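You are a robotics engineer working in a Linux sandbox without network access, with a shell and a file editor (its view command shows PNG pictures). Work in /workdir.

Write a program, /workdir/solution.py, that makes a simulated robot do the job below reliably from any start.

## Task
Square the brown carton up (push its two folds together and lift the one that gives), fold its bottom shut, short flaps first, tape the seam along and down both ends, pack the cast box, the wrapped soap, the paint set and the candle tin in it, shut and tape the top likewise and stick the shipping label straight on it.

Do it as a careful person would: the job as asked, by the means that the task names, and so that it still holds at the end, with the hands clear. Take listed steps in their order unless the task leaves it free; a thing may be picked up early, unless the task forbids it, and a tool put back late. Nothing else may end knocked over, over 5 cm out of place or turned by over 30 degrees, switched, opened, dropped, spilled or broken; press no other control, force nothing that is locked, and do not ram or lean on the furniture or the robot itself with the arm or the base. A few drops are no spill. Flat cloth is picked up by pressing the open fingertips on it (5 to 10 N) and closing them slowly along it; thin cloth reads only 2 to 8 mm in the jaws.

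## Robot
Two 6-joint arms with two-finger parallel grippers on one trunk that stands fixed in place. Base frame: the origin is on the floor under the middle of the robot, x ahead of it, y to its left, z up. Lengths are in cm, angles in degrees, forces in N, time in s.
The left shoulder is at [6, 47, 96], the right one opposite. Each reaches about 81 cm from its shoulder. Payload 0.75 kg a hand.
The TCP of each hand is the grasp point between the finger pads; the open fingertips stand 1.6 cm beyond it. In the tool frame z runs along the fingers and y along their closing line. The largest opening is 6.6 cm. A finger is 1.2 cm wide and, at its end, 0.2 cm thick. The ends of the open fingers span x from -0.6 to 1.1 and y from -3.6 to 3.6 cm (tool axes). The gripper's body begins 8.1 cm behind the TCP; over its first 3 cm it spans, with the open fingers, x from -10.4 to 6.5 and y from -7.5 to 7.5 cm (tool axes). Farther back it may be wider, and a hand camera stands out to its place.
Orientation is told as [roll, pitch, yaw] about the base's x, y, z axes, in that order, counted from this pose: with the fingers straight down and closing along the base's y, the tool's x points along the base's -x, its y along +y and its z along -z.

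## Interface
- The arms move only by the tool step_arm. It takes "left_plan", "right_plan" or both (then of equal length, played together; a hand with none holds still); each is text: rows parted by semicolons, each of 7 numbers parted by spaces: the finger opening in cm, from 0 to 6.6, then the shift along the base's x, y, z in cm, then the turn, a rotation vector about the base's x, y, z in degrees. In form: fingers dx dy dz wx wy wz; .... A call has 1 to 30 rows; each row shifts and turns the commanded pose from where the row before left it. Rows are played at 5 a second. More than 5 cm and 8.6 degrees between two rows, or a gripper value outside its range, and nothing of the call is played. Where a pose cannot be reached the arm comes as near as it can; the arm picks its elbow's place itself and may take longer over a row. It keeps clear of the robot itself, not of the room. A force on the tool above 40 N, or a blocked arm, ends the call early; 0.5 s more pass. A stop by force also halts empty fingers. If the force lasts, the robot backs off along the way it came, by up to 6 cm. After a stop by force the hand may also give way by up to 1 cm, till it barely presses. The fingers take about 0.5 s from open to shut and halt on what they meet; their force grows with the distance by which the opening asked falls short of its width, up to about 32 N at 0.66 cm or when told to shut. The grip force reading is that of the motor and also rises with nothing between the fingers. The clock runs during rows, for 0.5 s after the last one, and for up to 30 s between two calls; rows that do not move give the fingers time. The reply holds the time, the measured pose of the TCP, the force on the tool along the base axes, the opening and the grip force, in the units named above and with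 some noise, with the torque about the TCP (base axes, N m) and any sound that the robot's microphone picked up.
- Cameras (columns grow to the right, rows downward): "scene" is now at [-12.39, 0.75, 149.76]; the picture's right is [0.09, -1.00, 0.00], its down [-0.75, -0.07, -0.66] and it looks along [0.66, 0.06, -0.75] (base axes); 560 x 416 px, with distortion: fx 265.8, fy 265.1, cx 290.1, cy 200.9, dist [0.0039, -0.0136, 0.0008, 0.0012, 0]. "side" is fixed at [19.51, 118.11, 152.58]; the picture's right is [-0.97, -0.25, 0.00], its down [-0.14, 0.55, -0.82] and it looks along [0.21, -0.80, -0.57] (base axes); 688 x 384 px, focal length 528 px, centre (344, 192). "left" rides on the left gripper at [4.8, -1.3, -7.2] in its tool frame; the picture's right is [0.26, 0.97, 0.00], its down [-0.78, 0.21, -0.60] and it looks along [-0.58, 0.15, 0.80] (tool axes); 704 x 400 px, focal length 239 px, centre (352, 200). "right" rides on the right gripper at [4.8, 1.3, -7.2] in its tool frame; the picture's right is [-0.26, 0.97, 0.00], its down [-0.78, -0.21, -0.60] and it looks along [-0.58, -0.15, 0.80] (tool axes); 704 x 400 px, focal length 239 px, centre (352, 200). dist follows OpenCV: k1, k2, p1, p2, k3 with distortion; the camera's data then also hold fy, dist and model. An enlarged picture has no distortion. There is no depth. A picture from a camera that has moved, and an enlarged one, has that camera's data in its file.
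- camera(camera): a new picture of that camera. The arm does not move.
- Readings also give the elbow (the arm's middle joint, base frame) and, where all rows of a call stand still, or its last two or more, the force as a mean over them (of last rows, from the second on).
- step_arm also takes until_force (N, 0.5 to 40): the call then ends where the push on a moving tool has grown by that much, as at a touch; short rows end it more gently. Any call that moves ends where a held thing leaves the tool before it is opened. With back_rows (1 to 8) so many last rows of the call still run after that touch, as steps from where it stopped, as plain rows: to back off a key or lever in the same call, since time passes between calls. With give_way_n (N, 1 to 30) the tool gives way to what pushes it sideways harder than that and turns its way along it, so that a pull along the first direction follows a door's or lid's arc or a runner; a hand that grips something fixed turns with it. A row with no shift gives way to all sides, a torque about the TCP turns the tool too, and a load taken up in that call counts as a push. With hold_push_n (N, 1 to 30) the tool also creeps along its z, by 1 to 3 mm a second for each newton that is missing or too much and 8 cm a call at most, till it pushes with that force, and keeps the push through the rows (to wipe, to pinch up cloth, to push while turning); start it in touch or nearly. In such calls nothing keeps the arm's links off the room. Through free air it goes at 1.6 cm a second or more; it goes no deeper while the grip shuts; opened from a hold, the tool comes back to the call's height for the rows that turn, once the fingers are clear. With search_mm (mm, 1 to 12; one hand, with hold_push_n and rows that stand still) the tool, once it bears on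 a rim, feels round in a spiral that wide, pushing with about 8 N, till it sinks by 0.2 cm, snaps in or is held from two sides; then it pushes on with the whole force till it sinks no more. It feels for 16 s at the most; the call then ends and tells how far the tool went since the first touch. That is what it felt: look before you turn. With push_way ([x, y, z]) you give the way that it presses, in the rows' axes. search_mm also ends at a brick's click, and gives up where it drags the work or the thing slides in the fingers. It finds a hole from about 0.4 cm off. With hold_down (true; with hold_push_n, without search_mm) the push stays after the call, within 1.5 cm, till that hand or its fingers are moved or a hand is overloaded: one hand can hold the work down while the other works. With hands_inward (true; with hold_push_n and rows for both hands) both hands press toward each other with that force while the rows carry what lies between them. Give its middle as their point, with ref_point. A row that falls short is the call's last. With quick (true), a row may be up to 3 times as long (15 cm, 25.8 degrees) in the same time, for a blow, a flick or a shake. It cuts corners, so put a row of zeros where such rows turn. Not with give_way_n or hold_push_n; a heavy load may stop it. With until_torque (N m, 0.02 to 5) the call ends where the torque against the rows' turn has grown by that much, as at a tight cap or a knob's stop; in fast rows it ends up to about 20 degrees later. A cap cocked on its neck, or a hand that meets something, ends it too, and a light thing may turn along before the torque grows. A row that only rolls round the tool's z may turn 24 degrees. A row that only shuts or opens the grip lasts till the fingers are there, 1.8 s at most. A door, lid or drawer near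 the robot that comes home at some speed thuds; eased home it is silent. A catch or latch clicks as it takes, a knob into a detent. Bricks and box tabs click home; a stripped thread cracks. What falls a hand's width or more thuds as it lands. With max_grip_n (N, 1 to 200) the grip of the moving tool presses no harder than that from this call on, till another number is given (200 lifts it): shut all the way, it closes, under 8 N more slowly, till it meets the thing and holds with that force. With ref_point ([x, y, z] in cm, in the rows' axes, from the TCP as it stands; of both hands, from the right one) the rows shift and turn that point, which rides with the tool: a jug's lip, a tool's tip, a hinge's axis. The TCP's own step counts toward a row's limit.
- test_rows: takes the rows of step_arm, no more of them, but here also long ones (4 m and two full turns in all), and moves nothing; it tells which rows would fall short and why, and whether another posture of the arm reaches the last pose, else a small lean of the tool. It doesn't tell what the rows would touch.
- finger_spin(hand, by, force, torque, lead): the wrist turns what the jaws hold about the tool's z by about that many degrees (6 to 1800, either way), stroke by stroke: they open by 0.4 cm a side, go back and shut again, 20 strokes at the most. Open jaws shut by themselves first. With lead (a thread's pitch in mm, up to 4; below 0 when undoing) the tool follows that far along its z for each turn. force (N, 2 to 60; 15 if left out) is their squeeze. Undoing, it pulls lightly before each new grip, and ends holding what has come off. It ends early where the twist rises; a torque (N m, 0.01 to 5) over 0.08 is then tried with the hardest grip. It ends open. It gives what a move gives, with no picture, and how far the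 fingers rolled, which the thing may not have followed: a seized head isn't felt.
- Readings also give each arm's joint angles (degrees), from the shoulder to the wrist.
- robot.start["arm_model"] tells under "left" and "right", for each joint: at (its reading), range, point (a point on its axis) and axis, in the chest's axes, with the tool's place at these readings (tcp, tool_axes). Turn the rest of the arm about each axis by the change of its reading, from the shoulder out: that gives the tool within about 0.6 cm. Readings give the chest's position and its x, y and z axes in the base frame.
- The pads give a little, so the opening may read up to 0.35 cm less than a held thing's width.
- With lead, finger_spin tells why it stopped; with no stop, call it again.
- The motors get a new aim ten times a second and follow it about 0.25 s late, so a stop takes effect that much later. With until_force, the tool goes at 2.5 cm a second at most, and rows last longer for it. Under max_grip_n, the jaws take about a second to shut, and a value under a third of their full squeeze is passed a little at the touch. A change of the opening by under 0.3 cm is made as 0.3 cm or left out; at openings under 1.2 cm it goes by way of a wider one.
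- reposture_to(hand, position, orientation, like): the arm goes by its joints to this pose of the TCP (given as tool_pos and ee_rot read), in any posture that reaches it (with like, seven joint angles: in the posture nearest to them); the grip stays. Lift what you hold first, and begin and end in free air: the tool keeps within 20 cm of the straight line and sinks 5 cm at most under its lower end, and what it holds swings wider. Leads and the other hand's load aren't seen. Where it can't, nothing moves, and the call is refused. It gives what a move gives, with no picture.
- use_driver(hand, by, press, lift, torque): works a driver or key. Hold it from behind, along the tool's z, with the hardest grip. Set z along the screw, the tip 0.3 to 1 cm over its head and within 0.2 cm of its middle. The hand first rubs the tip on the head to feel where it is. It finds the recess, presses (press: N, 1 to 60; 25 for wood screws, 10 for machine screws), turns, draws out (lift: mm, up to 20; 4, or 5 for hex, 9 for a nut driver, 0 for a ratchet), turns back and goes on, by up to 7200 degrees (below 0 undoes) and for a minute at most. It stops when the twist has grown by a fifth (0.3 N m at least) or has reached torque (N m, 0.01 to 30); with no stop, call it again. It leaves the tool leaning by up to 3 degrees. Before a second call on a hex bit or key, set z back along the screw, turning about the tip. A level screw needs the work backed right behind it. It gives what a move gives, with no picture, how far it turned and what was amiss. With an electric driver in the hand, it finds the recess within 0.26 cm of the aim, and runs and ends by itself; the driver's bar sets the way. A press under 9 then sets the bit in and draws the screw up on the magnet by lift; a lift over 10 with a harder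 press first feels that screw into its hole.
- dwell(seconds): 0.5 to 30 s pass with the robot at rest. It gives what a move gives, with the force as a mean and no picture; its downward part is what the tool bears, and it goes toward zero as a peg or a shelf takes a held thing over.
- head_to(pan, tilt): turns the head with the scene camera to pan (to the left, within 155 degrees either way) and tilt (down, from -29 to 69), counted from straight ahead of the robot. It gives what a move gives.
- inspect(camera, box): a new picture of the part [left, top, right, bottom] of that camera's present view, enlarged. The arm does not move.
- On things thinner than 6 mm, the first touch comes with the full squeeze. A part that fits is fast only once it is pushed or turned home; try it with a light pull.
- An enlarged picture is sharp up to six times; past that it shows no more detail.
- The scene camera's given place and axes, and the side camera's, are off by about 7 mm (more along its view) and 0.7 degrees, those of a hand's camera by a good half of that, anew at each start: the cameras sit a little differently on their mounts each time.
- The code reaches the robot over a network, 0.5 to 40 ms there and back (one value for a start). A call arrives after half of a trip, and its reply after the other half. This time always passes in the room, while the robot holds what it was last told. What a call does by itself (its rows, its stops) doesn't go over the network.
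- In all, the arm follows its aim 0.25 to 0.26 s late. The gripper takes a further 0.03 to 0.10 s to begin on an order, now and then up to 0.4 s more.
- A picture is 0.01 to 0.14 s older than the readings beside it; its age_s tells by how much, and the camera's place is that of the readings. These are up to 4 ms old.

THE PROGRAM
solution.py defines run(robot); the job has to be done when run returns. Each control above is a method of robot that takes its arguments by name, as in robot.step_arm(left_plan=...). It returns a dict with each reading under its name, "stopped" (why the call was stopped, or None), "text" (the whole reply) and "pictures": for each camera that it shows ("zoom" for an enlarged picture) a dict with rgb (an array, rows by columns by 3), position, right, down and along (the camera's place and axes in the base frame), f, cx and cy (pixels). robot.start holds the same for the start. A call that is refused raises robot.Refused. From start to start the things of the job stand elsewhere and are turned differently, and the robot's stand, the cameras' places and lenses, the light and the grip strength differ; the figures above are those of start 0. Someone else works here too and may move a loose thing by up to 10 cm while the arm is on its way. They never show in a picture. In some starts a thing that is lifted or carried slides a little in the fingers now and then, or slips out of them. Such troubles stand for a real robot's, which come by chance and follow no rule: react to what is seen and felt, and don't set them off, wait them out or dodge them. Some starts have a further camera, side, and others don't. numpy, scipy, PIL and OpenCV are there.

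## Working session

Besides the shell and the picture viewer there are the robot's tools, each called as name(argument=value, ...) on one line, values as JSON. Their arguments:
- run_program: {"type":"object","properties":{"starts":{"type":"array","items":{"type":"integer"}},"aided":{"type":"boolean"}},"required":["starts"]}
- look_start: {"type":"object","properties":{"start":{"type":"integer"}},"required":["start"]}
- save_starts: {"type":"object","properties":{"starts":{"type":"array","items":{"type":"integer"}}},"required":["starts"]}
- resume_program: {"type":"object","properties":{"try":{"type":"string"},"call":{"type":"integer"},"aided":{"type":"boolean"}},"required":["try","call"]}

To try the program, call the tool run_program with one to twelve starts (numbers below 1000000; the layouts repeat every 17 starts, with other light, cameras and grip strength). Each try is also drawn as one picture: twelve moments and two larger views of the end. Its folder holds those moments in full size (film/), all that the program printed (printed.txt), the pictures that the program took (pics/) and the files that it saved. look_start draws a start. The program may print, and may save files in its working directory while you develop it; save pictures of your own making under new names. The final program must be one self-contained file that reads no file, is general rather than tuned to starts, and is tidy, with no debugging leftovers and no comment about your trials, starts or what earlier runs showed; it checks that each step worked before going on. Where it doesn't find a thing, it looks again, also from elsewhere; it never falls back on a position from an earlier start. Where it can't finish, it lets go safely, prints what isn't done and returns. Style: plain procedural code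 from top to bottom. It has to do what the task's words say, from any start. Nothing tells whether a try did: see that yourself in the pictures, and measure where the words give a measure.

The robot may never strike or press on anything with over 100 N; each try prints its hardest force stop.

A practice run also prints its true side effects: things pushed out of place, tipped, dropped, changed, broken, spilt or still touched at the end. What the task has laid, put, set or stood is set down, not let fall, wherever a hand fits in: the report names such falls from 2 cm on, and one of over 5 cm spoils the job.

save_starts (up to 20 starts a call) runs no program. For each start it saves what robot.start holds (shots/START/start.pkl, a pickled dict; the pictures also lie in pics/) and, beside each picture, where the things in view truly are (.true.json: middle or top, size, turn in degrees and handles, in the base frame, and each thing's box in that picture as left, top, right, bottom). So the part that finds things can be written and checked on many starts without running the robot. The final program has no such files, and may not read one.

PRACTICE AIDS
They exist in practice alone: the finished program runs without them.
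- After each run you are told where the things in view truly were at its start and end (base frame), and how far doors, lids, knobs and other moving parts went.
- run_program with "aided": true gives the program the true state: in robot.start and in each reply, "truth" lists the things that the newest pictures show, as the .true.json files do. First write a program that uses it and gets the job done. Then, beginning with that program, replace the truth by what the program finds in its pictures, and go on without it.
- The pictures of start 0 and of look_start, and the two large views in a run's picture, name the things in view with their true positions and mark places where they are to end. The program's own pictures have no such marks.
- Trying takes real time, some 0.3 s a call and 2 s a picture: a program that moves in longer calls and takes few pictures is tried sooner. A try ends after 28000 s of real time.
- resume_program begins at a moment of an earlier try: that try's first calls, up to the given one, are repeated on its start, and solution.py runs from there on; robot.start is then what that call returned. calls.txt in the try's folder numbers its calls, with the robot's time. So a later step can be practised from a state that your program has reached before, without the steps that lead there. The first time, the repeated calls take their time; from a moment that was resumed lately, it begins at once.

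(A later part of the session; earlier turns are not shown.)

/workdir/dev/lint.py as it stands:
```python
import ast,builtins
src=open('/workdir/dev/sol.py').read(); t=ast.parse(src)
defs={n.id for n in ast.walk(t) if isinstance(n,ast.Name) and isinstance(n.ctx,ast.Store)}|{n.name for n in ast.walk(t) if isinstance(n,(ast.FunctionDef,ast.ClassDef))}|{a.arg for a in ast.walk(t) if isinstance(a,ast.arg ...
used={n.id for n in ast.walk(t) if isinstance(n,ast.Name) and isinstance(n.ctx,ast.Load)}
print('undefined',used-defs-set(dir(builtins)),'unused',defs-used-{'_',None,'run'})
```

run_program(starts=[350,10,27,44,2,3,14,343], aided=true)

```text
start 350: the program ran to its end; ended at 85 s after 74 calls; force stops 0; side effects: none; picture: runs/094_start350/film.png
truly, at the start (base frame, cm): cast box middle [30.4, 16.9, 75.5], turned -149.0 degrees; brown carton inside top [25.1, -18.1, 81.8], turned -68.0 degrees; wrapped soap middle [34.8, 6.1, 75.3], turned 45.0 degrees; paint set middle [22.0, -46.4, 75.6], turned -85.0 degrees; candle tin middle [38.5, 31.1, 75.8], turned 73.0 degrees; shipping label middle [49.3, 10.4, 81.5], turned -72.0 degrees; label feeder middle [51.8, 11.2, 77.7], turned -72.0 degrees; brown carton left top flap middle [35.3, -10.1, 74.8], turned to 0.0 degrees (shut 90.0, open 0.0); brown carton front top flap middle [37.0, -13.2, 74.2], turned to 0.0 degrees (shut 90.0, open 0.0); brown carton left wall middle [27.7, -13.3, 74.8], turned to 2.0 degrees (shut 90.0, open 0.0); brown carton back wall middle [34.7, -30.4, 75.1], turned to 178.0 degrees (shut 90.0, open 0.0); brown carton back top flap middle [42.7, -27.1, 75.1], turned to 0.0 degrees (shut 90.0, open 0.0); brown carton back bottom flap middle [26.7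, -33.6, 75.1], turned to 0.0 degrees (shut 90.0, open 0.0); brown carton left bottom flap middle [20.0, -16.4, 74.8], turned to 0.0 degrees (shut 90.0, open 0.0); brown carton front bottom flap middle [21.0, -19.8, 74.2], turned to 0.0 degrees (shut 90.0, open 0.0); leaflet middle [69.1, -23.7, 87.3], turned -94.0 degrees
truly, at the end (base frame, cm): cast box middle [30.4, 16.9, 75.5], turned -149.0 degrees; brown carton inside top [25.1, -18.1, 81.8], turned -67.0 degrees; wrapped soap middle [51.8, 29.0, 75.3], turned 45.0 degrees; paint set middle [21.0, -46.6, 75.6], turned -86.0 degrees; candle tin middle [38.5, 31.1, 75.8], turned 73.0 degrees; shipping label middle [49.3, 10.4, 81.5], turned -72.0 degrees; red tape gun middle [45.9, -56.7, 76.9], turned 14.0 degrees; brown carton back bottom flap middle [26.8, -33.7, 75.1], turned to 0.0 degrees (shut 90.0, open 0.0); brown carton back wall middle [34.8, -30.3, 75.1], turned to 178.0 degrees (shut 90.0, open 0.0); brown carton back top flap middle [42.7, -27.0, 75.1], turned to 0.0 degrees (shut 90.0, open 0.0)
truly, parts that move: brown carton left top flap turns from 90 (shut) to 0 (open) degrees: 0 at the start, 0 to 0 on the way, 0 at the end; brown carton front top flap turns from 90 (shut) to 0 (open) degrees: 0 at the start, 0 to 0 on the way, 0 at the end; brown carton left wall turns from 90 (shut) to 0 (open) degrees: 2 at the start, 2 to 2 on the way, 2 at the end; brown carton back wall turns from 90 (shut) to 0 (open) degrees: 178 at the start, 178 to 178 on the way, 178 at the end; brown carton back top flap turns from 90 (shut) to 0 (open) degrees: 0 at the start, 0 to 0 on the way, 0 at the end; brown carton back bottom flap turns from 90 (shut) to 0 (open) degrees: 0 at the start, 0 to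 0 on the way, 0 at the end; brown carton left bottom flap turns from 90 (shut) to 0 (open) degrees: 0 at the start, 0 to 0 on the way, 0 at the end; brown carton front bottom flap turns from 90 (shut) to 0 (open) degrees: 0 at the start, 0 to 0 on the way, 0 at the end

start 10: the program ran to its end; ended at 83 s after 75 calls; force stops 0; side effects: none; picture: runs/094_start10/film.png
truly, at the start (base frame, cm): brown carton middle [29.0, -16.5, 74.2], turned -68.0 degrees; cast box middle [30.4, 16.9, 75.5], turned -149.0 degrees; brown carton inside top [25.1, -18.1, 81.8], turned -68.0 degrees; wrapped soap middle [34.8, 6.1, 75.3], turned 45.0 degrees; paint set middle [22.0, -46.4, 75.6], turned -85.0 degrees; candle tin middle [38.5, 31.1, 75.8], turned 73.0 degrees; shipping label middle [49.3, 10.4, 81.5], turned -72.0 degrees; brown carton back top flap middle [42.7, -27.1, 75.1], turned to 0.0 degrees (shut 90.0, open 0.0); brown carton back wall middle [34.7, -30.4, 75.1], turned to 178.0 degrees (shut 90.0, open 0.0); brown carton right wall middle [36.0, -33.7, 74.4], turned to 2.0 degrees (shut 90.0, open 0.0); brown carton back bottom flap middle [26.7, -33.6, 75.1], turned to 0.0 degrees (shut 90.0, open 0.0); brown carton right bottom flap middle [28.4, -36.7, 74.4], turned to -0.0 degrees (shut 90.0, open 0.0); brown carton front top flap middle [37.0, -13.2, 74.2], turned to 0.0 degrees (shut 90.0, open 0.0); brown carton left top flap middle [35.3, -10.1, 74.8], turned to 0.0 degrees (shut 90.0, open 0.0); brown carton left wall middle [27.7, -13.3, 74.8], turned to 2.0 degrees (shut 90.0, open 0.0); brown carton front bottom flap middle [21.0, -19.8, 74.2], turned to 0.0 degrees (shut 90.0, open 0.0)
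truly, at the end (base frame, cm): brown carton middle [28.9, -16.5, 74.2], turned -67.0 degrees; cast box middle [30.4, 16.9, 75.5], turned -149.0 degrees; brown carton inside top [25.1, -18.1, 81.8], turned -67.0 degrees; wrapped soap middle [51.5, 28.8, 75.3], turned 45.0 degrees; paint set middle [21.0, -46.5, 75.6], turned -86.0 degrees; candle tin middle [38.5, 31.1, 75.8], turned 73.0 degrees; shipping label middle [49.3, 10.4, 81.5], turned -72.0 degrees; red tape gun middle [45.9, -56.7, 76.9], turned 14.0 degrees; brown carton right bottom flap middle [28.6, -36.7, 74.4], turned to -0.0 degrees (shut 90.0, open 0.0); brown carton back bottom flap middle [26.9, -33.7, 75.1], turned to 0.0 degrees (shut 90.0, open 0.0); brown carton right wall middle [36.2, -33.5, 74.4], turned to 2.0 degrees (shut 90.0, open 0.0); brown carton back wall middle [34.8, -30.3, 75.1], turned to 178.0 degrees (shut 90.0, open 0.0); brown carton back top flap middle [42.8, -26.9, 75.1], turned to 0.0 degrees (shut 90.0, open 0.0)
truly, parts that move: brown carton back top flap turns from 90 (shut) to 0 (open) degrees: 0 at the start, 0 to 0 on the way, 0 at the end; brown carton back wall turns from 90 (shut) to 0 (open) degrees: 178 at the start, 178 to 178 on the way, 178 at the end; brown carton right wall turns from 90 (shut) to 0 (open) degrees: 2 at the start, 2 to 2 on the way, 2 at the end; brown carton back bottom flap turns from 90 (shut) to 0 (open) degrees: 0 at the start, 0 to 0 on the way, 0 at the end; brown carton right bottom flap turns from 90 (shut) to 0 (open) degrees: -0 at the start, -0 to -0 on the way, -0 at the end; brown carton front top flap turns from 90 (shut) to 0 (open) degrees: 0 at the start, 0 to 0 on the way, 0 at the end; brown carton left top flap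 turns from 90 (shut) to 0 (open) degrees: 0 at the start, 0 to 0 on the way, 0 at the end; brown carton left wall turns from 90 (shut) to 0 (open) degrees: 2 at the start, 2 to 2 on the way, 2 at the end

start 27: the program ran to its end; ended at 86 s after 75 calls; force stops 0; side effects: none; picture: runs/094_start27/film.png
truly, at the start (base frame, cm): brown carton middle [29.0, -16.5, 74.2], turned -68.0 degrees; cast box middle [30.4, 16.9, 75.5], turned -149.0 degrees; brown carton inside top [25.1, -18.1, 81.8], turned -68.0 degrees; wrapped soap middle [34.8, 6.1, 75.3], turned 45.0 degrees; paint set middle [22.0, -46.4, 75.6], turned -85.0 degrees; candle tin middle [38.5, 31.1, 75.8], turned 73.0 degrees; shipping label middle [49.3, 10.5, 81.5], turned -72.0 degrees; brown carton back top flap middle [42.7, -27.1, 75.1], turned to 0.0 degrees (shut 90.0, open 0.0); brown carton back wall middle [34.7, -30.4, 75.1], turned to 178.0 degrees (shut 90.0, open 0.0); brown carton back bottom flap middle [26.7, -33.6, 75.1], turned to 0.0 degrees (shut 90.0, open 0.0); brown carton left top flap middle [35.3, -10.1, 74.8], turned to 0.0 degrees (shut 90.0, open 0.0); brown carton left wall middle [27.7, -13.2, 74.8], turned to 2.0 degrees (shut 90.0, open 0.0); label feeder middle [51.8, 11.2, 77.7], turned -72.0 degrees; leaflet middle [69.1, -23.7, 87.3], turned -94.0 degrees; brown carton front top flap middle [37.0, -13.2, 74.2], turned to 0.0 degrees (shut 90.0, open 0.0); brown carton left bottom flap middle [20.0, -16.4, 74.8], turned to 0.0 degrees (shut 90.0, open 0.0)
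truly, at the end (base frame, cm): brown carton middle [29.0, -16.5, 74.2], turned -67.0 degrees; cast box middle [30.4, 16.9, 75.5], turned -149.0 degrees; brown carton inside top [25.1, -18.1, 81.8], turned -67.0 degrees; wrapped soap middle [51.6, 28.6, 75.3], turned 45.0 degrees; paint set middle [21.1, -46.4, 75.6], turned -86.0 degrees; candle tin middle [38.5, 31.1, 75.8], turned 73.0 degrees; shipping label middle [49.3, 10.5, 81.5], turned -72.0 degrees; red tape gun middle [45.9, -56.7, 76.9], turned 14.0 degrees; brown carton right bottom flap middle [28.7, -36.7, 74.4], turned to -0.0 degrees (shut 90.0, open 0.0); brown carton back bottom flap middle [26.9, -33.6, 75.1], turned to 0.0 degrees (shut 90.0, open 0.0); brown carton back wall middle [34.9, -30.3, 75.1], turned to 178.0 degrees (shut 90.0, open 0.0); brown carton back top flap middle [42.8, -26.9, 75.1], turned to 0.0 degrees (shut 90.0, open 0.0)
truly, parts that move: brown carton back top flap turns from 90 (shut) to 0 (open) degrees: 0 at the start, 0 to 0 on the way, 0 at the end; brown carton back wall turns from 90 (shut) to 0 (open) degrees: 178 at the start, 178 to 178 on the way, 178 at the end; brown carton back bottom flap turns from 90 (shut) to 0 (open) degrees: 0 at the start, 0 to 0 on the way, 0 at the end; brown carton left top flap turns from 90 (shut) to 0 (open) degrees: 0 at the start, 0 to 0 on the way, 0 at the end; brown carton left wall turns from 90 (shut) to 0 (open) degrees: 2 at the start, 2 to 2 on the way, 2 at the end; brown carton front top flap turns from 90 (shut) to 0 (open) degrees: 0 at the start, 0 to 0 on the way, 0 at the end; brown carton left bottom flap turns from 90 (shut) to 0 (open) degrees: 0 at the start, 0 to 0 on the way, 0 at the end; brown carton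 front bottom flap turns from 90 (shut) to 0 (open) degrees: 0 at the start, 0 to 0 on the way, 0 at the end

start 44: the program ran to its end; ended at 84 s after 74 calls; force stops 0; side effects: none; picture: runs/094_start44/film.png
truly, at the start (base frame, cm): cast box middle [30.4, 16.9, 75.5], turned -149.0 degrees; brown carton inside top [25.1, -18.1, 81.8], turned -68.0 degrees; wrapped soap middle [34.8, 6.1, 75.3], turned 45.0 degrees; paint set middle [22.0, -46.4, 75.6], turned -85.0 degrees; candle tin middle [38.5, 31.1, 75.8], turned 73.0 degrees; shipping label middle [49.3, 10.5, 81.5], turned -72.0 degrees; label feeder middle [51.8, 11.2, 77.7], turned -72.0 degrees; brown carton left top flap middle [35.3, -10.1, 74.8], turned to 0.0 degrees (shut 90.0, open 0.0); brown carton back wall middle [34.7, -30.4, 75.1], turned to 178.0 degrees (shut 90.0, open 0.0); brown carton back top flap middle [42.7, -27.1, 75.1], turned to 0.0 degrees (shut 90.0, open 0.0); brown carton right wall middle [36.0, -33.6, 74.4], turned to 2.0 degrees (shut 90.0, open 0.0); brown carton front top flap middle [37.0, -13.2, 74.2], turned to 0.0 degrees (shut 90.0, open 0.0); brown carton left wall middle [27.7, -13.2, 74.8], turned to 2.0 degrees (shut 90.0, open 0.0); brown carton back bottom flap middle [26.7, -33.6, 75.1], turned to 0.0 degrees (shut 90.0, open 0.0); brown carton right bottom flap middle [28.4, -36.7, 74.4], turned to -0.0 degrees (shut 90.0, open 0.0); brown carton left bottom flap middle [20.0, -16.4, 74.8], turned to 0.0 degrees (shut 90.0, open 0.0)
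truly, at the end (base frame, cm): cast box middle [30.4, 16.9, 75.5], turned -149.0 degrees; brown carton inside top [25.1, -18.1, 81.8], turned -67.0 degrees; wrapped soap middle [51.9, 29.0, 75.3], turned 45.0 degrees; paint set middle [21.0, -46.6, 75.6], turned -87.0 degrees; candle tin middle [38.5, 31.1, 75.8], turned 73.0 degrees; shipping label middle [49.3, 10.5, 81.5], turned -72.0 degrees; red tape gun middle [45.9, -56.7, 76.9], turned 14.0 degrees; brown carton right bottom flap middle [28.5, -36.7, 74.4], turned to -0.0 degrees (shut 90.0, open 0.0); brown carton back bottom flap middle [26.8, -33.6, 75.1], turned to 0.0 degrees (shut 90.0, open 0.0); brown carton right wall middle [36.1, -33.6, 74.4], turned to 2.0 degrees (shut 90.0, open 0.0); brown carton back wall middle [34.8, -30.3, 75.1], turned to 178.0 degrees (shut 90.0, open 0.0); brown carton back top flap middle [42.7, -27.0, 75.1], turned to 0.0 degrees (shut 90.0, open 0.0)
truly, parts that move: brown carton left top flap turns from 90 (shut) to 0 (open) degrees: 0 at the start, 0 to 0 on the way, 0 at the end; brown carton back wall turns from 90 (shut) to 0 (open) degrees: 178 at the start, 178 to 178 on the way, 178 at the end; brown carton back top flap turns from 90 (shut) to 0 (open) degrees: 0 at the start, 0 to 0 on the way, 0 at the end; brown carton right wall turns from 90 (shut) to 0 (open) degrees: 2 at the start, 2 to 2 on the way, 2 at the end; brown carton front top flap turns from 90 (shut) to 0 (open) degrees: 0 at the start, 0 to 0 on the way, 0 at the end; brown carton left wall turns from 90 (shut) to 0 (open) degrees: 2 at the start, 2 to 2 on the way, 2 at the end; brown carton back bottom flap turns from 90 (shut) to 0 (open) degrees: 0 at the start, 0 to 0 on the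 way, 0 at the end; brown carton right bottom flap turns from 90 (shut) to 0 (open) degrees: -0 at the start, -0 to -0 on the way, -0 at the end

start 2: the program ran to its end; ended at 79 s after 76 calls; force stops 0; side effects: none; picture: runs/094_start2/film.png
truly, at the start (base frame, cm): brown carton middle [36.4, 4.0, 74.2], turned -102.0 degrees; cast box middle [34.3, 25.6, 75.5], turned 50.0 degrees; brown carton inside top [32.3, 4.8, 81.8], turned -102.0 degrees; wrapped soap middle [29.3, 37.9, 75.3], turned -9.0 degrees; paint set middle [22.9, -32.3, 75.6], turned -76.0 degrees; candle tin middle [47.3, 42.6, 75.8], turned 169.0 degrees; shipping label middle [51.3, 21.5, 81.5], turned -95.0 degrees; brown carton back bottom flap middle [24.8, -8.9, 75.1], turned to 0.0 degrees (shut 90.0, open 0.0); brown carton back wall middle [33.2, -10.7, 75.1], turned to 178.0 degrees (shut 90.0, open 0.0); brown carton front bottom flap middle [28.0, 5.8, 74.2], turned to 0.0 degrees (shut 90.0, open 0.0); brown carton right bottom flap middle [24.4, -12.4, 74.4], turned to -0.0 degrees (shut 90.0, open 0.0); brown carton left bottom flap middle [29.1, 9.1, 74.8], turned to 0.0 degrees (shut 90.0, open 0.0); brown carton right wall middle [32.5, -14.1, 74.4], turned to 2.0 degrees (shut 90.0, open 0.0); brown carton left wall middle [37.2, 7.4, 74.8], turned to 2.0 degrees (shut 90.0, open 0.0); brown carton back top flap middle [41.7, -12.5, 75.1], turned to 0.0 degrees (shut 90.0, open 0.0); brown carton right top flap middle [40.5, -15.9, 74.4], turned to -0.0 degrees (shut 90.0, open 0.0)
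truly, at the end (base frame, cm): brown carton middle [36.4, 4.0, 74.2], turned -102.0 degrees; cast box middle [34.3, 25.6, 75.5], turned 50.0 degrees; brown carton inside top [32.3, 4.8, 81.8], turned -102.0 degrees; wrapped soap middle [29.3, 37.9, 75.3], turned -9.0 degrees; paint set middle [22.6, -32.6, 75.6], turned -77.0 degrees; candle tin middle [47.3, 42.6, 75.8], turned 169.0 degrees; shipping label middle [51.3, 21.5, 81.5], turned -95.0 degrees; red tape gun middle [42.1, -38.9, 76.9], turned 43.0 degrees; candle jar middle [36.0, -85.5, 77.0], turned -90.0 degrees
truly, parts that move: brown carton back bottom flap turns from 90 (shut) to 0 (open) degrees: 0 at the start, 0 to 0 on the way, 0 at the end; brown carton back wall turns from 90 (shut) to 0 (open) degrees: 178 at the start, 178 to 178 on the way, 178 at the end; brown carton front bottom flap turns from 90 (shut) to 0 (open) degrees: 0 at the start, 0 to 0 on the way, 0 at the end; brown carton right bottom flap turns from 90 (shut) to 0 (open) degrees: -0 at the start, -0 to -0 on the way, -0 at the end; brown carton left bottom flap turns from 90 (shut) to 0 (open) degrees: 0 at the start, 0 to 0 on the way, 0 at the end; brown carton right wall turns from 90 (shut) to 0 (open) degrees: 2 at the start, 2 to 2 on the way, 2 at the end; brown carton left wall turns from 90 (shut) to 0 (open) degrees: 2 at the start, 2 to 2 on the way, 2 at the end; brown carton back top flap turns from 90 (shut) to 0 (open) degrees: 0 at the start, 0 to 0 on the way, 0 at the end

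start 3: the program ran to its end; ended at 75 s after 75 calls; force stops 0; side effects: none; picture: runs/094_start3/film.png
truly, at the start (base frame, cm): brown carton middle [39.5, -15.3, 74.2], turned -64.0 degrees; cast box middle [30.8, 26.5, 75.5], turned 46.0 degrees; brown carton inside top [35.7, -17.2, 81.8], turned -64.0 degrees; wrapped soap middle [28.6, 10.8, 75.3], turned -73.0 degrees; paint set middle [23.4, -33.4, 75.6], turned -103.0 degrees; candle tin middle [41.3, 27.5, 75.8], turned -148.0 degrees; shipping label middle [40.7, 11.0, 81.5], turned -126.0 degrees; label feeder middle [42.8, 9.5, 77.7], turned -126.0 degrees; brown carton back wall middle [46.0, -28.8, 75.1], turned to 178.0 degrees (shut 90.0, open 0.0); brown carton back bottom flap middle [38.2, -32.6, 75.1], turned to 0.0 degrees (shut 90.0, open 0.0); brown carton back top flap middle [53.7, -25.1, 75.1], turned to 0.0 degrees (shut 90.0, open 0.0); brown carton front bottom flap middle [31.7, -19.1, 74.2], turned to 0.0 degrees (shut 90.0, open 0.0); brown carton left wall middle [37.9, -12.2, 74.8], turned to 2.0 degrees (shut 90.0, open 0.0); brown carton left bottom flap middle [30.5, -15.7, 74.8], turned to 0.0 degrees (shut 90.0, open 0.0); brown carton front top flap middle [47.2, -11.6, 74.2], turned to 0.0 degrees (shut 90.0, open 0.0); brown carton left top flap middle [45.4, -8.6, 74.8], turned to 0.0 degrees (shut 90.0, open 0.0)
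truly, at the end (base frame, cm): brown carton middle [39.5, -15.3, 74.2], turned -64.0 degrees; cast box middle [30.8, 26.5, 75.5], turned 46.0 degrees; brown carton inside top [35.7, -17.2, 81.8], turned -64.0 degrees; wrapped soap middle [28.6, 10.8, 75.3], turned -73.0 degrees; paint set middle [21.7, -33.9, 75.6], turned -104.0 degrees; candle tin middle [41.3, 27.5, 75.8], turned -148.0 degrees; shipping label middle [40.7, 11.0, 81.5], turned -126.0 degrees; red tape gun middle [45.0, -54.9, 76.9], turned 34.0 degrees; brown carton back bottom flap middle [38.2, -32.6, 75.1], turned to 0.0 degrees (shut 90.0, open 0.0); brown carton back wall middle [46.0, -28.8, 75.1], turned to 178.0 degrees (shut 90.0, open 0.0)
truly, parts that move: brown carton back wall turns from 90 (shut) to 0 (open) degrees: 178 at the start, 178 to 178 on the way, 178 at the end; brown carton back bottom flap turns from 90 (shut) to 0 (open) degrees: 0 at the start, 0 to 0 on the way, 0 at the end; brown carton back top flap turns from 90 (shut) to 0 (open) degrees: 0 at the start, 0 to 0 on the way, 0 at the end; brown carton front bottom flap turns from 90 (shut) to 0 (open) degrees: 0 at the start, 0 to 0 on the way, 0 at the end; brown carton left wall turns from 90 (shut) to 0 (open) degrees: 2 at the start, 2 to 2 on the way, 2 at the end; brown carton left bottom flap turns from 90 (shut) to 0 (open) degrees: 0 at the start, 0 to 0 on the way, 0 at the end; brown carton front top flap turns from 90 (shut) to 0 (open) degrees: 0 at the start, 0 to 0 on the way, 0 at the end; brown carton left top flap turns from 90 (shut) to 0 (open) degrees: 0 at the start, 0 to 0 on the way, 0 at the end

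start 14: the program ran to its end; ended at 79 s after 83 calls; force stops 0; side effects: none; picture: runs/094_start14/film.png
truly, at the start (base frame, cm): brown carton middle [31.1, 1.4, 74.2], turned -89.0 degrees; cast box middle [39.6, 28.5, 75.5], turned 8.0 degrees; brown carton inside top [26.9, 1.4, 81.8], turned -89.0 degrees; wrapped soap middle [36.6, 18.1, 75.3], turned -6.0 degrees; paint set middle [22.7, -34.1, 75.6], turned -77.0 degrees; candle tin middle [26.5, 24.0, 75.8], turned -77.0 degrees; shipping label middle [52.4, 29.4, 81.5], turned -103.0 degrees; label feeder middle [54.9, 28.8, 77.7], turned -103.0 degrees; brown carton back wall middle [31.2, -13.6, 75.1], turned to 178.0 degrees (shut 90.0, open 0.0); brown carton back bottom flap middle [22.6, -13.7, 75.1], turned to 0.0 degrees (shut 90.0, open 0.0); brown carton left wall middle [31.0, 4.9, 74.8], turned to 2.0 degrees (shut 90.0, open 0.0); brown carton front bottom flap middle [22.4, 1.3, 74.2], turned to 0.0 degrees (shut 90.0, open 0.0); brown carton left bottom flap middle [22.8, 4.8, 74.8], turned to 0.0 degrees (shut 90.0, open 0.0); brown carton back top flap middle [39.9, -13.5, 75.1], turned to 0.0 degrees (shut 90.0, open 0.0); brown carton front top flap middle [39.7, 1.5, 74.2], turned to 0.0 degrees (shut 90.0, open 0.0); brown carton left top flap middle [39.3, 5.0, 74.8], turned to 0.0 degrees (shut 90.0, open 0.0)
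truly, at the end (base frame, cm): brown carton middle [31.1, 1.4, 74.2], turned -89.0 degrees; cast box middle [39.6, 28.5, 75.5], turned 8.0 degrees; brown carton inside top [26.9, 1.4, 81.8], turned -89.0 degrees; wrapped soap middle [36.6, 18.1, 75.3], turned -6.0 degrees; paint set middle [22.0, -34.7, 75.6], turned -74.0 degrees; candle tin middle [26.5, 24.0, 75.8], turned -77.0 degrees; shipping label middle [52.4, 29.4, 81.5], turned -103.0 degrees; red tape gun middle [44.4, -42.0, 76.9], turned 28.0 degrees; candle jar middle [36.0, -85.5, 77.0], turned -90.0 degrees
truly, parts that move: brown carton back wall turns from 90 (shut) to 0 (open) degrees: 178 at the start, 178 to 178 on the way, 178 at the end; brown carton back bottom flap turns from 90 (shut) to 0 (open) degrees: 0 at the start, 0 to 0 on the way, 0 at the end; brown carton left wall turns from 90 (shut) to 0 (open) degrees: 2 at the start, 2 to 2 on the way, 2 at the end; brown carton front bottom flap turns from 90 (shut) to 0 (open) degrees: 0 at the start, 0 to 0 on the way, 0 at the end; brown carton left bottom flap turns from 90 (shut) to 0 (open) degrees: 0 at the start, 0 to 0 on the way, 0 at the end; brown carton back top flap turns from 90 (shut) to 0 (open) degrees: 0 at the start, 0 to 0 on the way, 0 at the end; brown carton front top flap turns from 90 (shut) to 0 (open) degrees: 0 at the start, 0 to 0 on the way, 0 at the end; brown carton left top flap turns from 90 (shut) to 0 (open) degrees: 0 at the start, 0 to 0 on the way, 0 at the end

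start 343: the program ran to its end; ended at 80 s after 75 calls; force stops 0; side effects: none; picture: runs/094_start343/film.png
truly, at the start (base frame, cm): brown carton middle [39.5, -15.3, 74.2], turned -64.0 degrees; cast box middle [30.8, 26.5, 75.5], turned 46.0 degrees; brown carton inside top [35.7, -17.2, 81.8], turned -64.0 degrees; wrapped soap middle [28.6, 10.8, 75.3], turned -73.0 degrees; paint set middle [23.4, -33.4, 75.6], turned -103.0 degrees; candle tin middle [41.3, 27.5, 75.8], turned -148.0 degrees; shipping label middle [40.7, 11.0, 81.5], turned -126.0 degrees; label feeder middle [42.8, 9.5, 77.7], turned -126.0 degrees; brown carton left bottom flap middle [30.5, -15.7, 74.8], turned to 0.0 degrees (shut 90.0, open 0.0); brown carton front bottom flap middle [31.7, -19.1, 74.2], turned to 0.0 degrees (shut 90.0, open 0.0); brown carton left wall middle [37.9, -12.2, 74.8], turned to 2.0 degrees (shut 90.0, open 0.0); brown carton left top flap middle [45.4, -8.6, 74.8], turned to 0.0 degrees (shut 90.0, open 0.0); brown carton back bottom flap middle [38.2, -32.6, 75.1], turned to 0.0 degrees (shut 90.0, open 0.0); brown carton back wall middle [46.0, -28.8, 75.1], turned to 178.0 degrees (shut 90.0, open 0.0); brown carton front top flap middle [47.2, -11.6, 74.2], turned to 0.0 degrees (shut 90.0, open 0.0); brown carton right bottom flap middle [40.1, -35.6, 74.4], turned to -0.0 degrees (shut 90.0, open 0.0)
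truly, at the end (base frame, cm): brown carton middle [39.5, -15.3, 74.2], turned -64.0 degrees; cast box middle [30.8, 26.5, 75.5], turned 46.0 degrees; brown carton inside top [35.7, -17.2, 81.8], turned -64.0 degrees; wrapped soap middle [28.6, 10.8, 75.3], turned -73.0 degrees; paint set middle [21.7, -34.0, 75.6], turned -99.0 degrees; candle tin middle [41.3, 27.5, 75.8], turned -148.0 degrees; shipping label middle [40.7, 11.0, 81.5], turned -126.0 degrees; red tape gun middle [45.0, -54.9, 76.9], turned 34.0 degrees; brown carton right bottom flap middle [40.1, -35.6, 74.4], turned to -0.0 degrees (shut 90.0, open 0.0); brown carton back bottom flap middle [38.2, -32.6, 75.1], turned to 0.0 degrees (shut 90.0, open 0.0); brown carton back wall middle [46.0, -28.8, 75.1], turned to 178.0 degrees (shut 90.0, open 0.0)
truly, parts that move: brown carton left bottom flap turns from 90 (shut) to 0 (open) degrees: 0 at the start, 0 to 0 on the way, 0 at the end; brown carton front bottom flap turns from 90 (shut) to 0 (open) degrees: 0 at the start, 0 to 0 on the way, 0 at the end; brown carton left wall turns from 90 (shut) to 0 (open) degrees: 2 at the start, 2 to 2 on the way, 2 at the end; brown carton left top flap turns from 90 (shut) to 0 (open) degrees: 0 at the start, 0 to 0 on the way, 0 at the end; brown carton back bottom flap turns from 90 (shut) to 0 (open) degrees: 0 at the start, 0 to 0 on the way, 0 at the end; brown carton back wall turns from 90 (shut) to 0 (open) degrees: 178 at the start, 178 to 178 on the way, 178 at the end; brown carton front top flap turns from 90 (shut) to 0 (open) degrees: 0 at the start, 0 to 0 on the way, 0 at the end; brown carton right bottom flap turns from 90 (shut) to 0 (open) degrees: -0 at the start, -0 to -0 on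 the way, -0 at the end
```

```bash
cd /workdir; for s in 350 10 27 44 2 3 14 343; do echo == $s; grep -E "try|picked|held|holds|missed|Stopped|rouble" runs/094_start$s/log.txt | cut -c1-220 | tail -12; done
```

```text
== 350
 37 holds l e(-0.4,-0.1,-0.2) F(-0,2,6) w5.1  | (29.0,-16.5,74.2) -68 0
 44 try paint set [ 21.12 -46.63 -86.09] [22.0, -46.4, 75.6]
 50 holds r e(0.1,-0.0,0.1) F(-3,-2,7) w3.5 
 51 picked True 3.5 [25.5, -46.5, 85.1] 16
 52 held [ 24.41 -46.78  84.34] [25.5, -46.5, 85.1] 16
 58 try paint set [ 20.18 -46.85 -86.93] [21.0, -46.6, 75.6]
 58 FAILED Trouble('the paint set lies where no hand fits')  
== 10
 37 holds l e(-0.3,0.2,-0.3) F(1,-1,4) w5.2  | (29.0,-16.5,74.2) -68 0
 44 try paint set [ 21.22 -46.77 -86.09] [22.0, -46.4, 75.6]
 50 holds r e(-0.1,0.0,0.1) F(-8,-1,18) w3.9  | (29.0,-16.5,74.2) -68 0
 51 picked True 3.45 [25.4, -46.4, 84.4] 18
 52 held [ 24.47 -46.75  84.33] [25.4, -46.4, 84.4] 18
 58 try paint set [ 20.16 -46.91 -86.81] [21.0, -46.5, 75.6]
 58 FAILED Trouble('the paint set lies where no hand fits')  | (28.9,-16.5,74.2) -67 0 
== 27
 38 holds l e(-0.0,-0.1,0.2) F(-0,0,7) w5.2  | (29.0,-16.5,74.2) -68 0
 45 try paint set [ 21.1  -46.57 -85.48] [22.0, -46.4, 75.6]
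 51 holds r e(0.1,0.0,0.1) F(-8,0,15) w4.0  | (29.0,-16.5,74.2) -68 0
 52 picked True 3.63 [25.5, -46.5, 84.6] 11
 53 held [ 24.53 -46.66  84.52] [25.5, -46.5, 84.6] 11
 59 try paint set [ 20.24 -46.57 -86.32] [21.1, -46.4, 75.6]
 59 FAILED Trouble('the paint set lies where no hand fits')  | (29.0,-16.5,74.2) -67 0 
== 44
 37 holds l e(-0.5,0.2,-0.0) F(0,0,6) w5.2  | (29.0,-16.5,74.2) -68 0
 44 try paint set [ 21.11 -46.71 -86.43] [22.0, -46.4, 75.6]
 50 holds r e(0.0,0.1,0.1) F(-5,-1,11) w4.0 
 51 picked True 3.51 [25.3, -46.4, 84.4] 15
 52 held [ 24.39 -46.63  84.41] [25.3, -46.4, 84.5] 15
 58 try paint set [ 20.17 -46.97 -87.11] [21.0, -46.6, 75.6]
 58 FAILED Trouble('the paint set lies where no hand fits')  
== 2
 30 try paint set [ 23.53 -32.47 -75.  ] [22.9, -32.3, 75.6]
 36 holds r e(0.1,0.1,-0.0) F(-5,-3,3) w3.6  | (36.4,4.0,74.2) -102 0
 37 picked True 3.64 [24.9, -32.2, 84.6] 0
 38 held [ 25.29 -32.3   84.41] [24.9, -32.2, 84.6] 0
 44 try paint set [ 23.33 -32.61 -77.28] [22.8, -32.5, 75.6]
 50 holds r e(0.0,-0.0,-0.1) F(-4,-2,5) w3.6  | (36.4,4.0,74.2) -102 0
 51 picked True 3.56 [24.6, -32.4, 84.7] 2
 52 held [ 24.96 -32.56  84.32] [24.6, -32.4, 84.7] 2
== 3
 30 try paint set [ 22.89 -33.44  76.43] [23.4, -33.4, 75.6]
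 36 holds r e(0.1,0.1,0.1) F(-1,-1,3) w3.6  | (39.5,-15.3,74.2) -64 0
 37 picked True 3.57 [25.1, -33.2, 84.5] 0
 38 held [ 24.77 -33.32  84.4 ] [25.1, -33.2, 84.5] 0
 44 try paint set [ 22.01 -33.68  75.15] [22.5, -33.6, 75.6]
 50 holds r e(0.2,0.1,0.0) F(-5,-3,6) w3.8  | (39.5,-15.3,74.2) -64 0
 51 picked True 3.6 [24.9, -33.4, 84.7] 6
 52 held [ 24.62 -33.49  84.51] [24.9, -33.4, 84.7] 6
== 14
 30 try paint set [ 23.1  -34.14 -75.52] [22.7, -34.1, 75.6]
 36 holds r e(0.0,0.1,-0.1) F(-5,-2,7) w3.9  | (31.1,1.4,74.2) -89 0
 37 picked True 3.63 [25.3, -33.9, 84.7] 5
 38 held [ 25.48 -33.93  84.39] [25.3, -33.9, 84.7] 5
 44 try paint set [ 22.84 -34.4  -73.8 ] [22.4, -34.4, 75.6]
 50 holds r e(0.3,0.2,0.1) F(-3,-2,6) w3.8  | (31.1,1.4,74.2) -89 0
 51 picked True 3.67 [25.2, -34.2, 84.6] 4
 52 held [ 25.48 -34.08  84.39] [25.2, -34.2, 84.6] 4
== 343
 30 try paint set [ 22.78 -33.36  76.57] [23.4, -33.4, 75.6]
 36 holds r e(-0.0,0.2,0.1) F(-4,-1,6) w3.4  | (39.5,-15.3,74.2) -64 0
 37 picked True 3.44 [24.7, -33.4, 84.7] 6
 38 held [ 24.42 -33.27  84.47] [24.7, -33.4, 84.7] 6
 44 try paint set [ 21.92 -33.7   80.49] [22.5, -33.7, 75.6]
 50 holds r e(0.1,0.1,0.2) F(-5,-3,8) w3.5  | (39.5,-15.3,74.2) -64 0
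 51 picked True 3.49 [24.9, -33.5, 84.9] 10
 52 held [ 24.5  -33.55  84.52] [24.9, -33.5, 84.9] 10
```

```bash
cd /workdir && ./build && python3 dev/lint.py && rm -rf dev/src_095 && cp -r dev/src dev/src_095
```

```text
undefined set() unused set()
```

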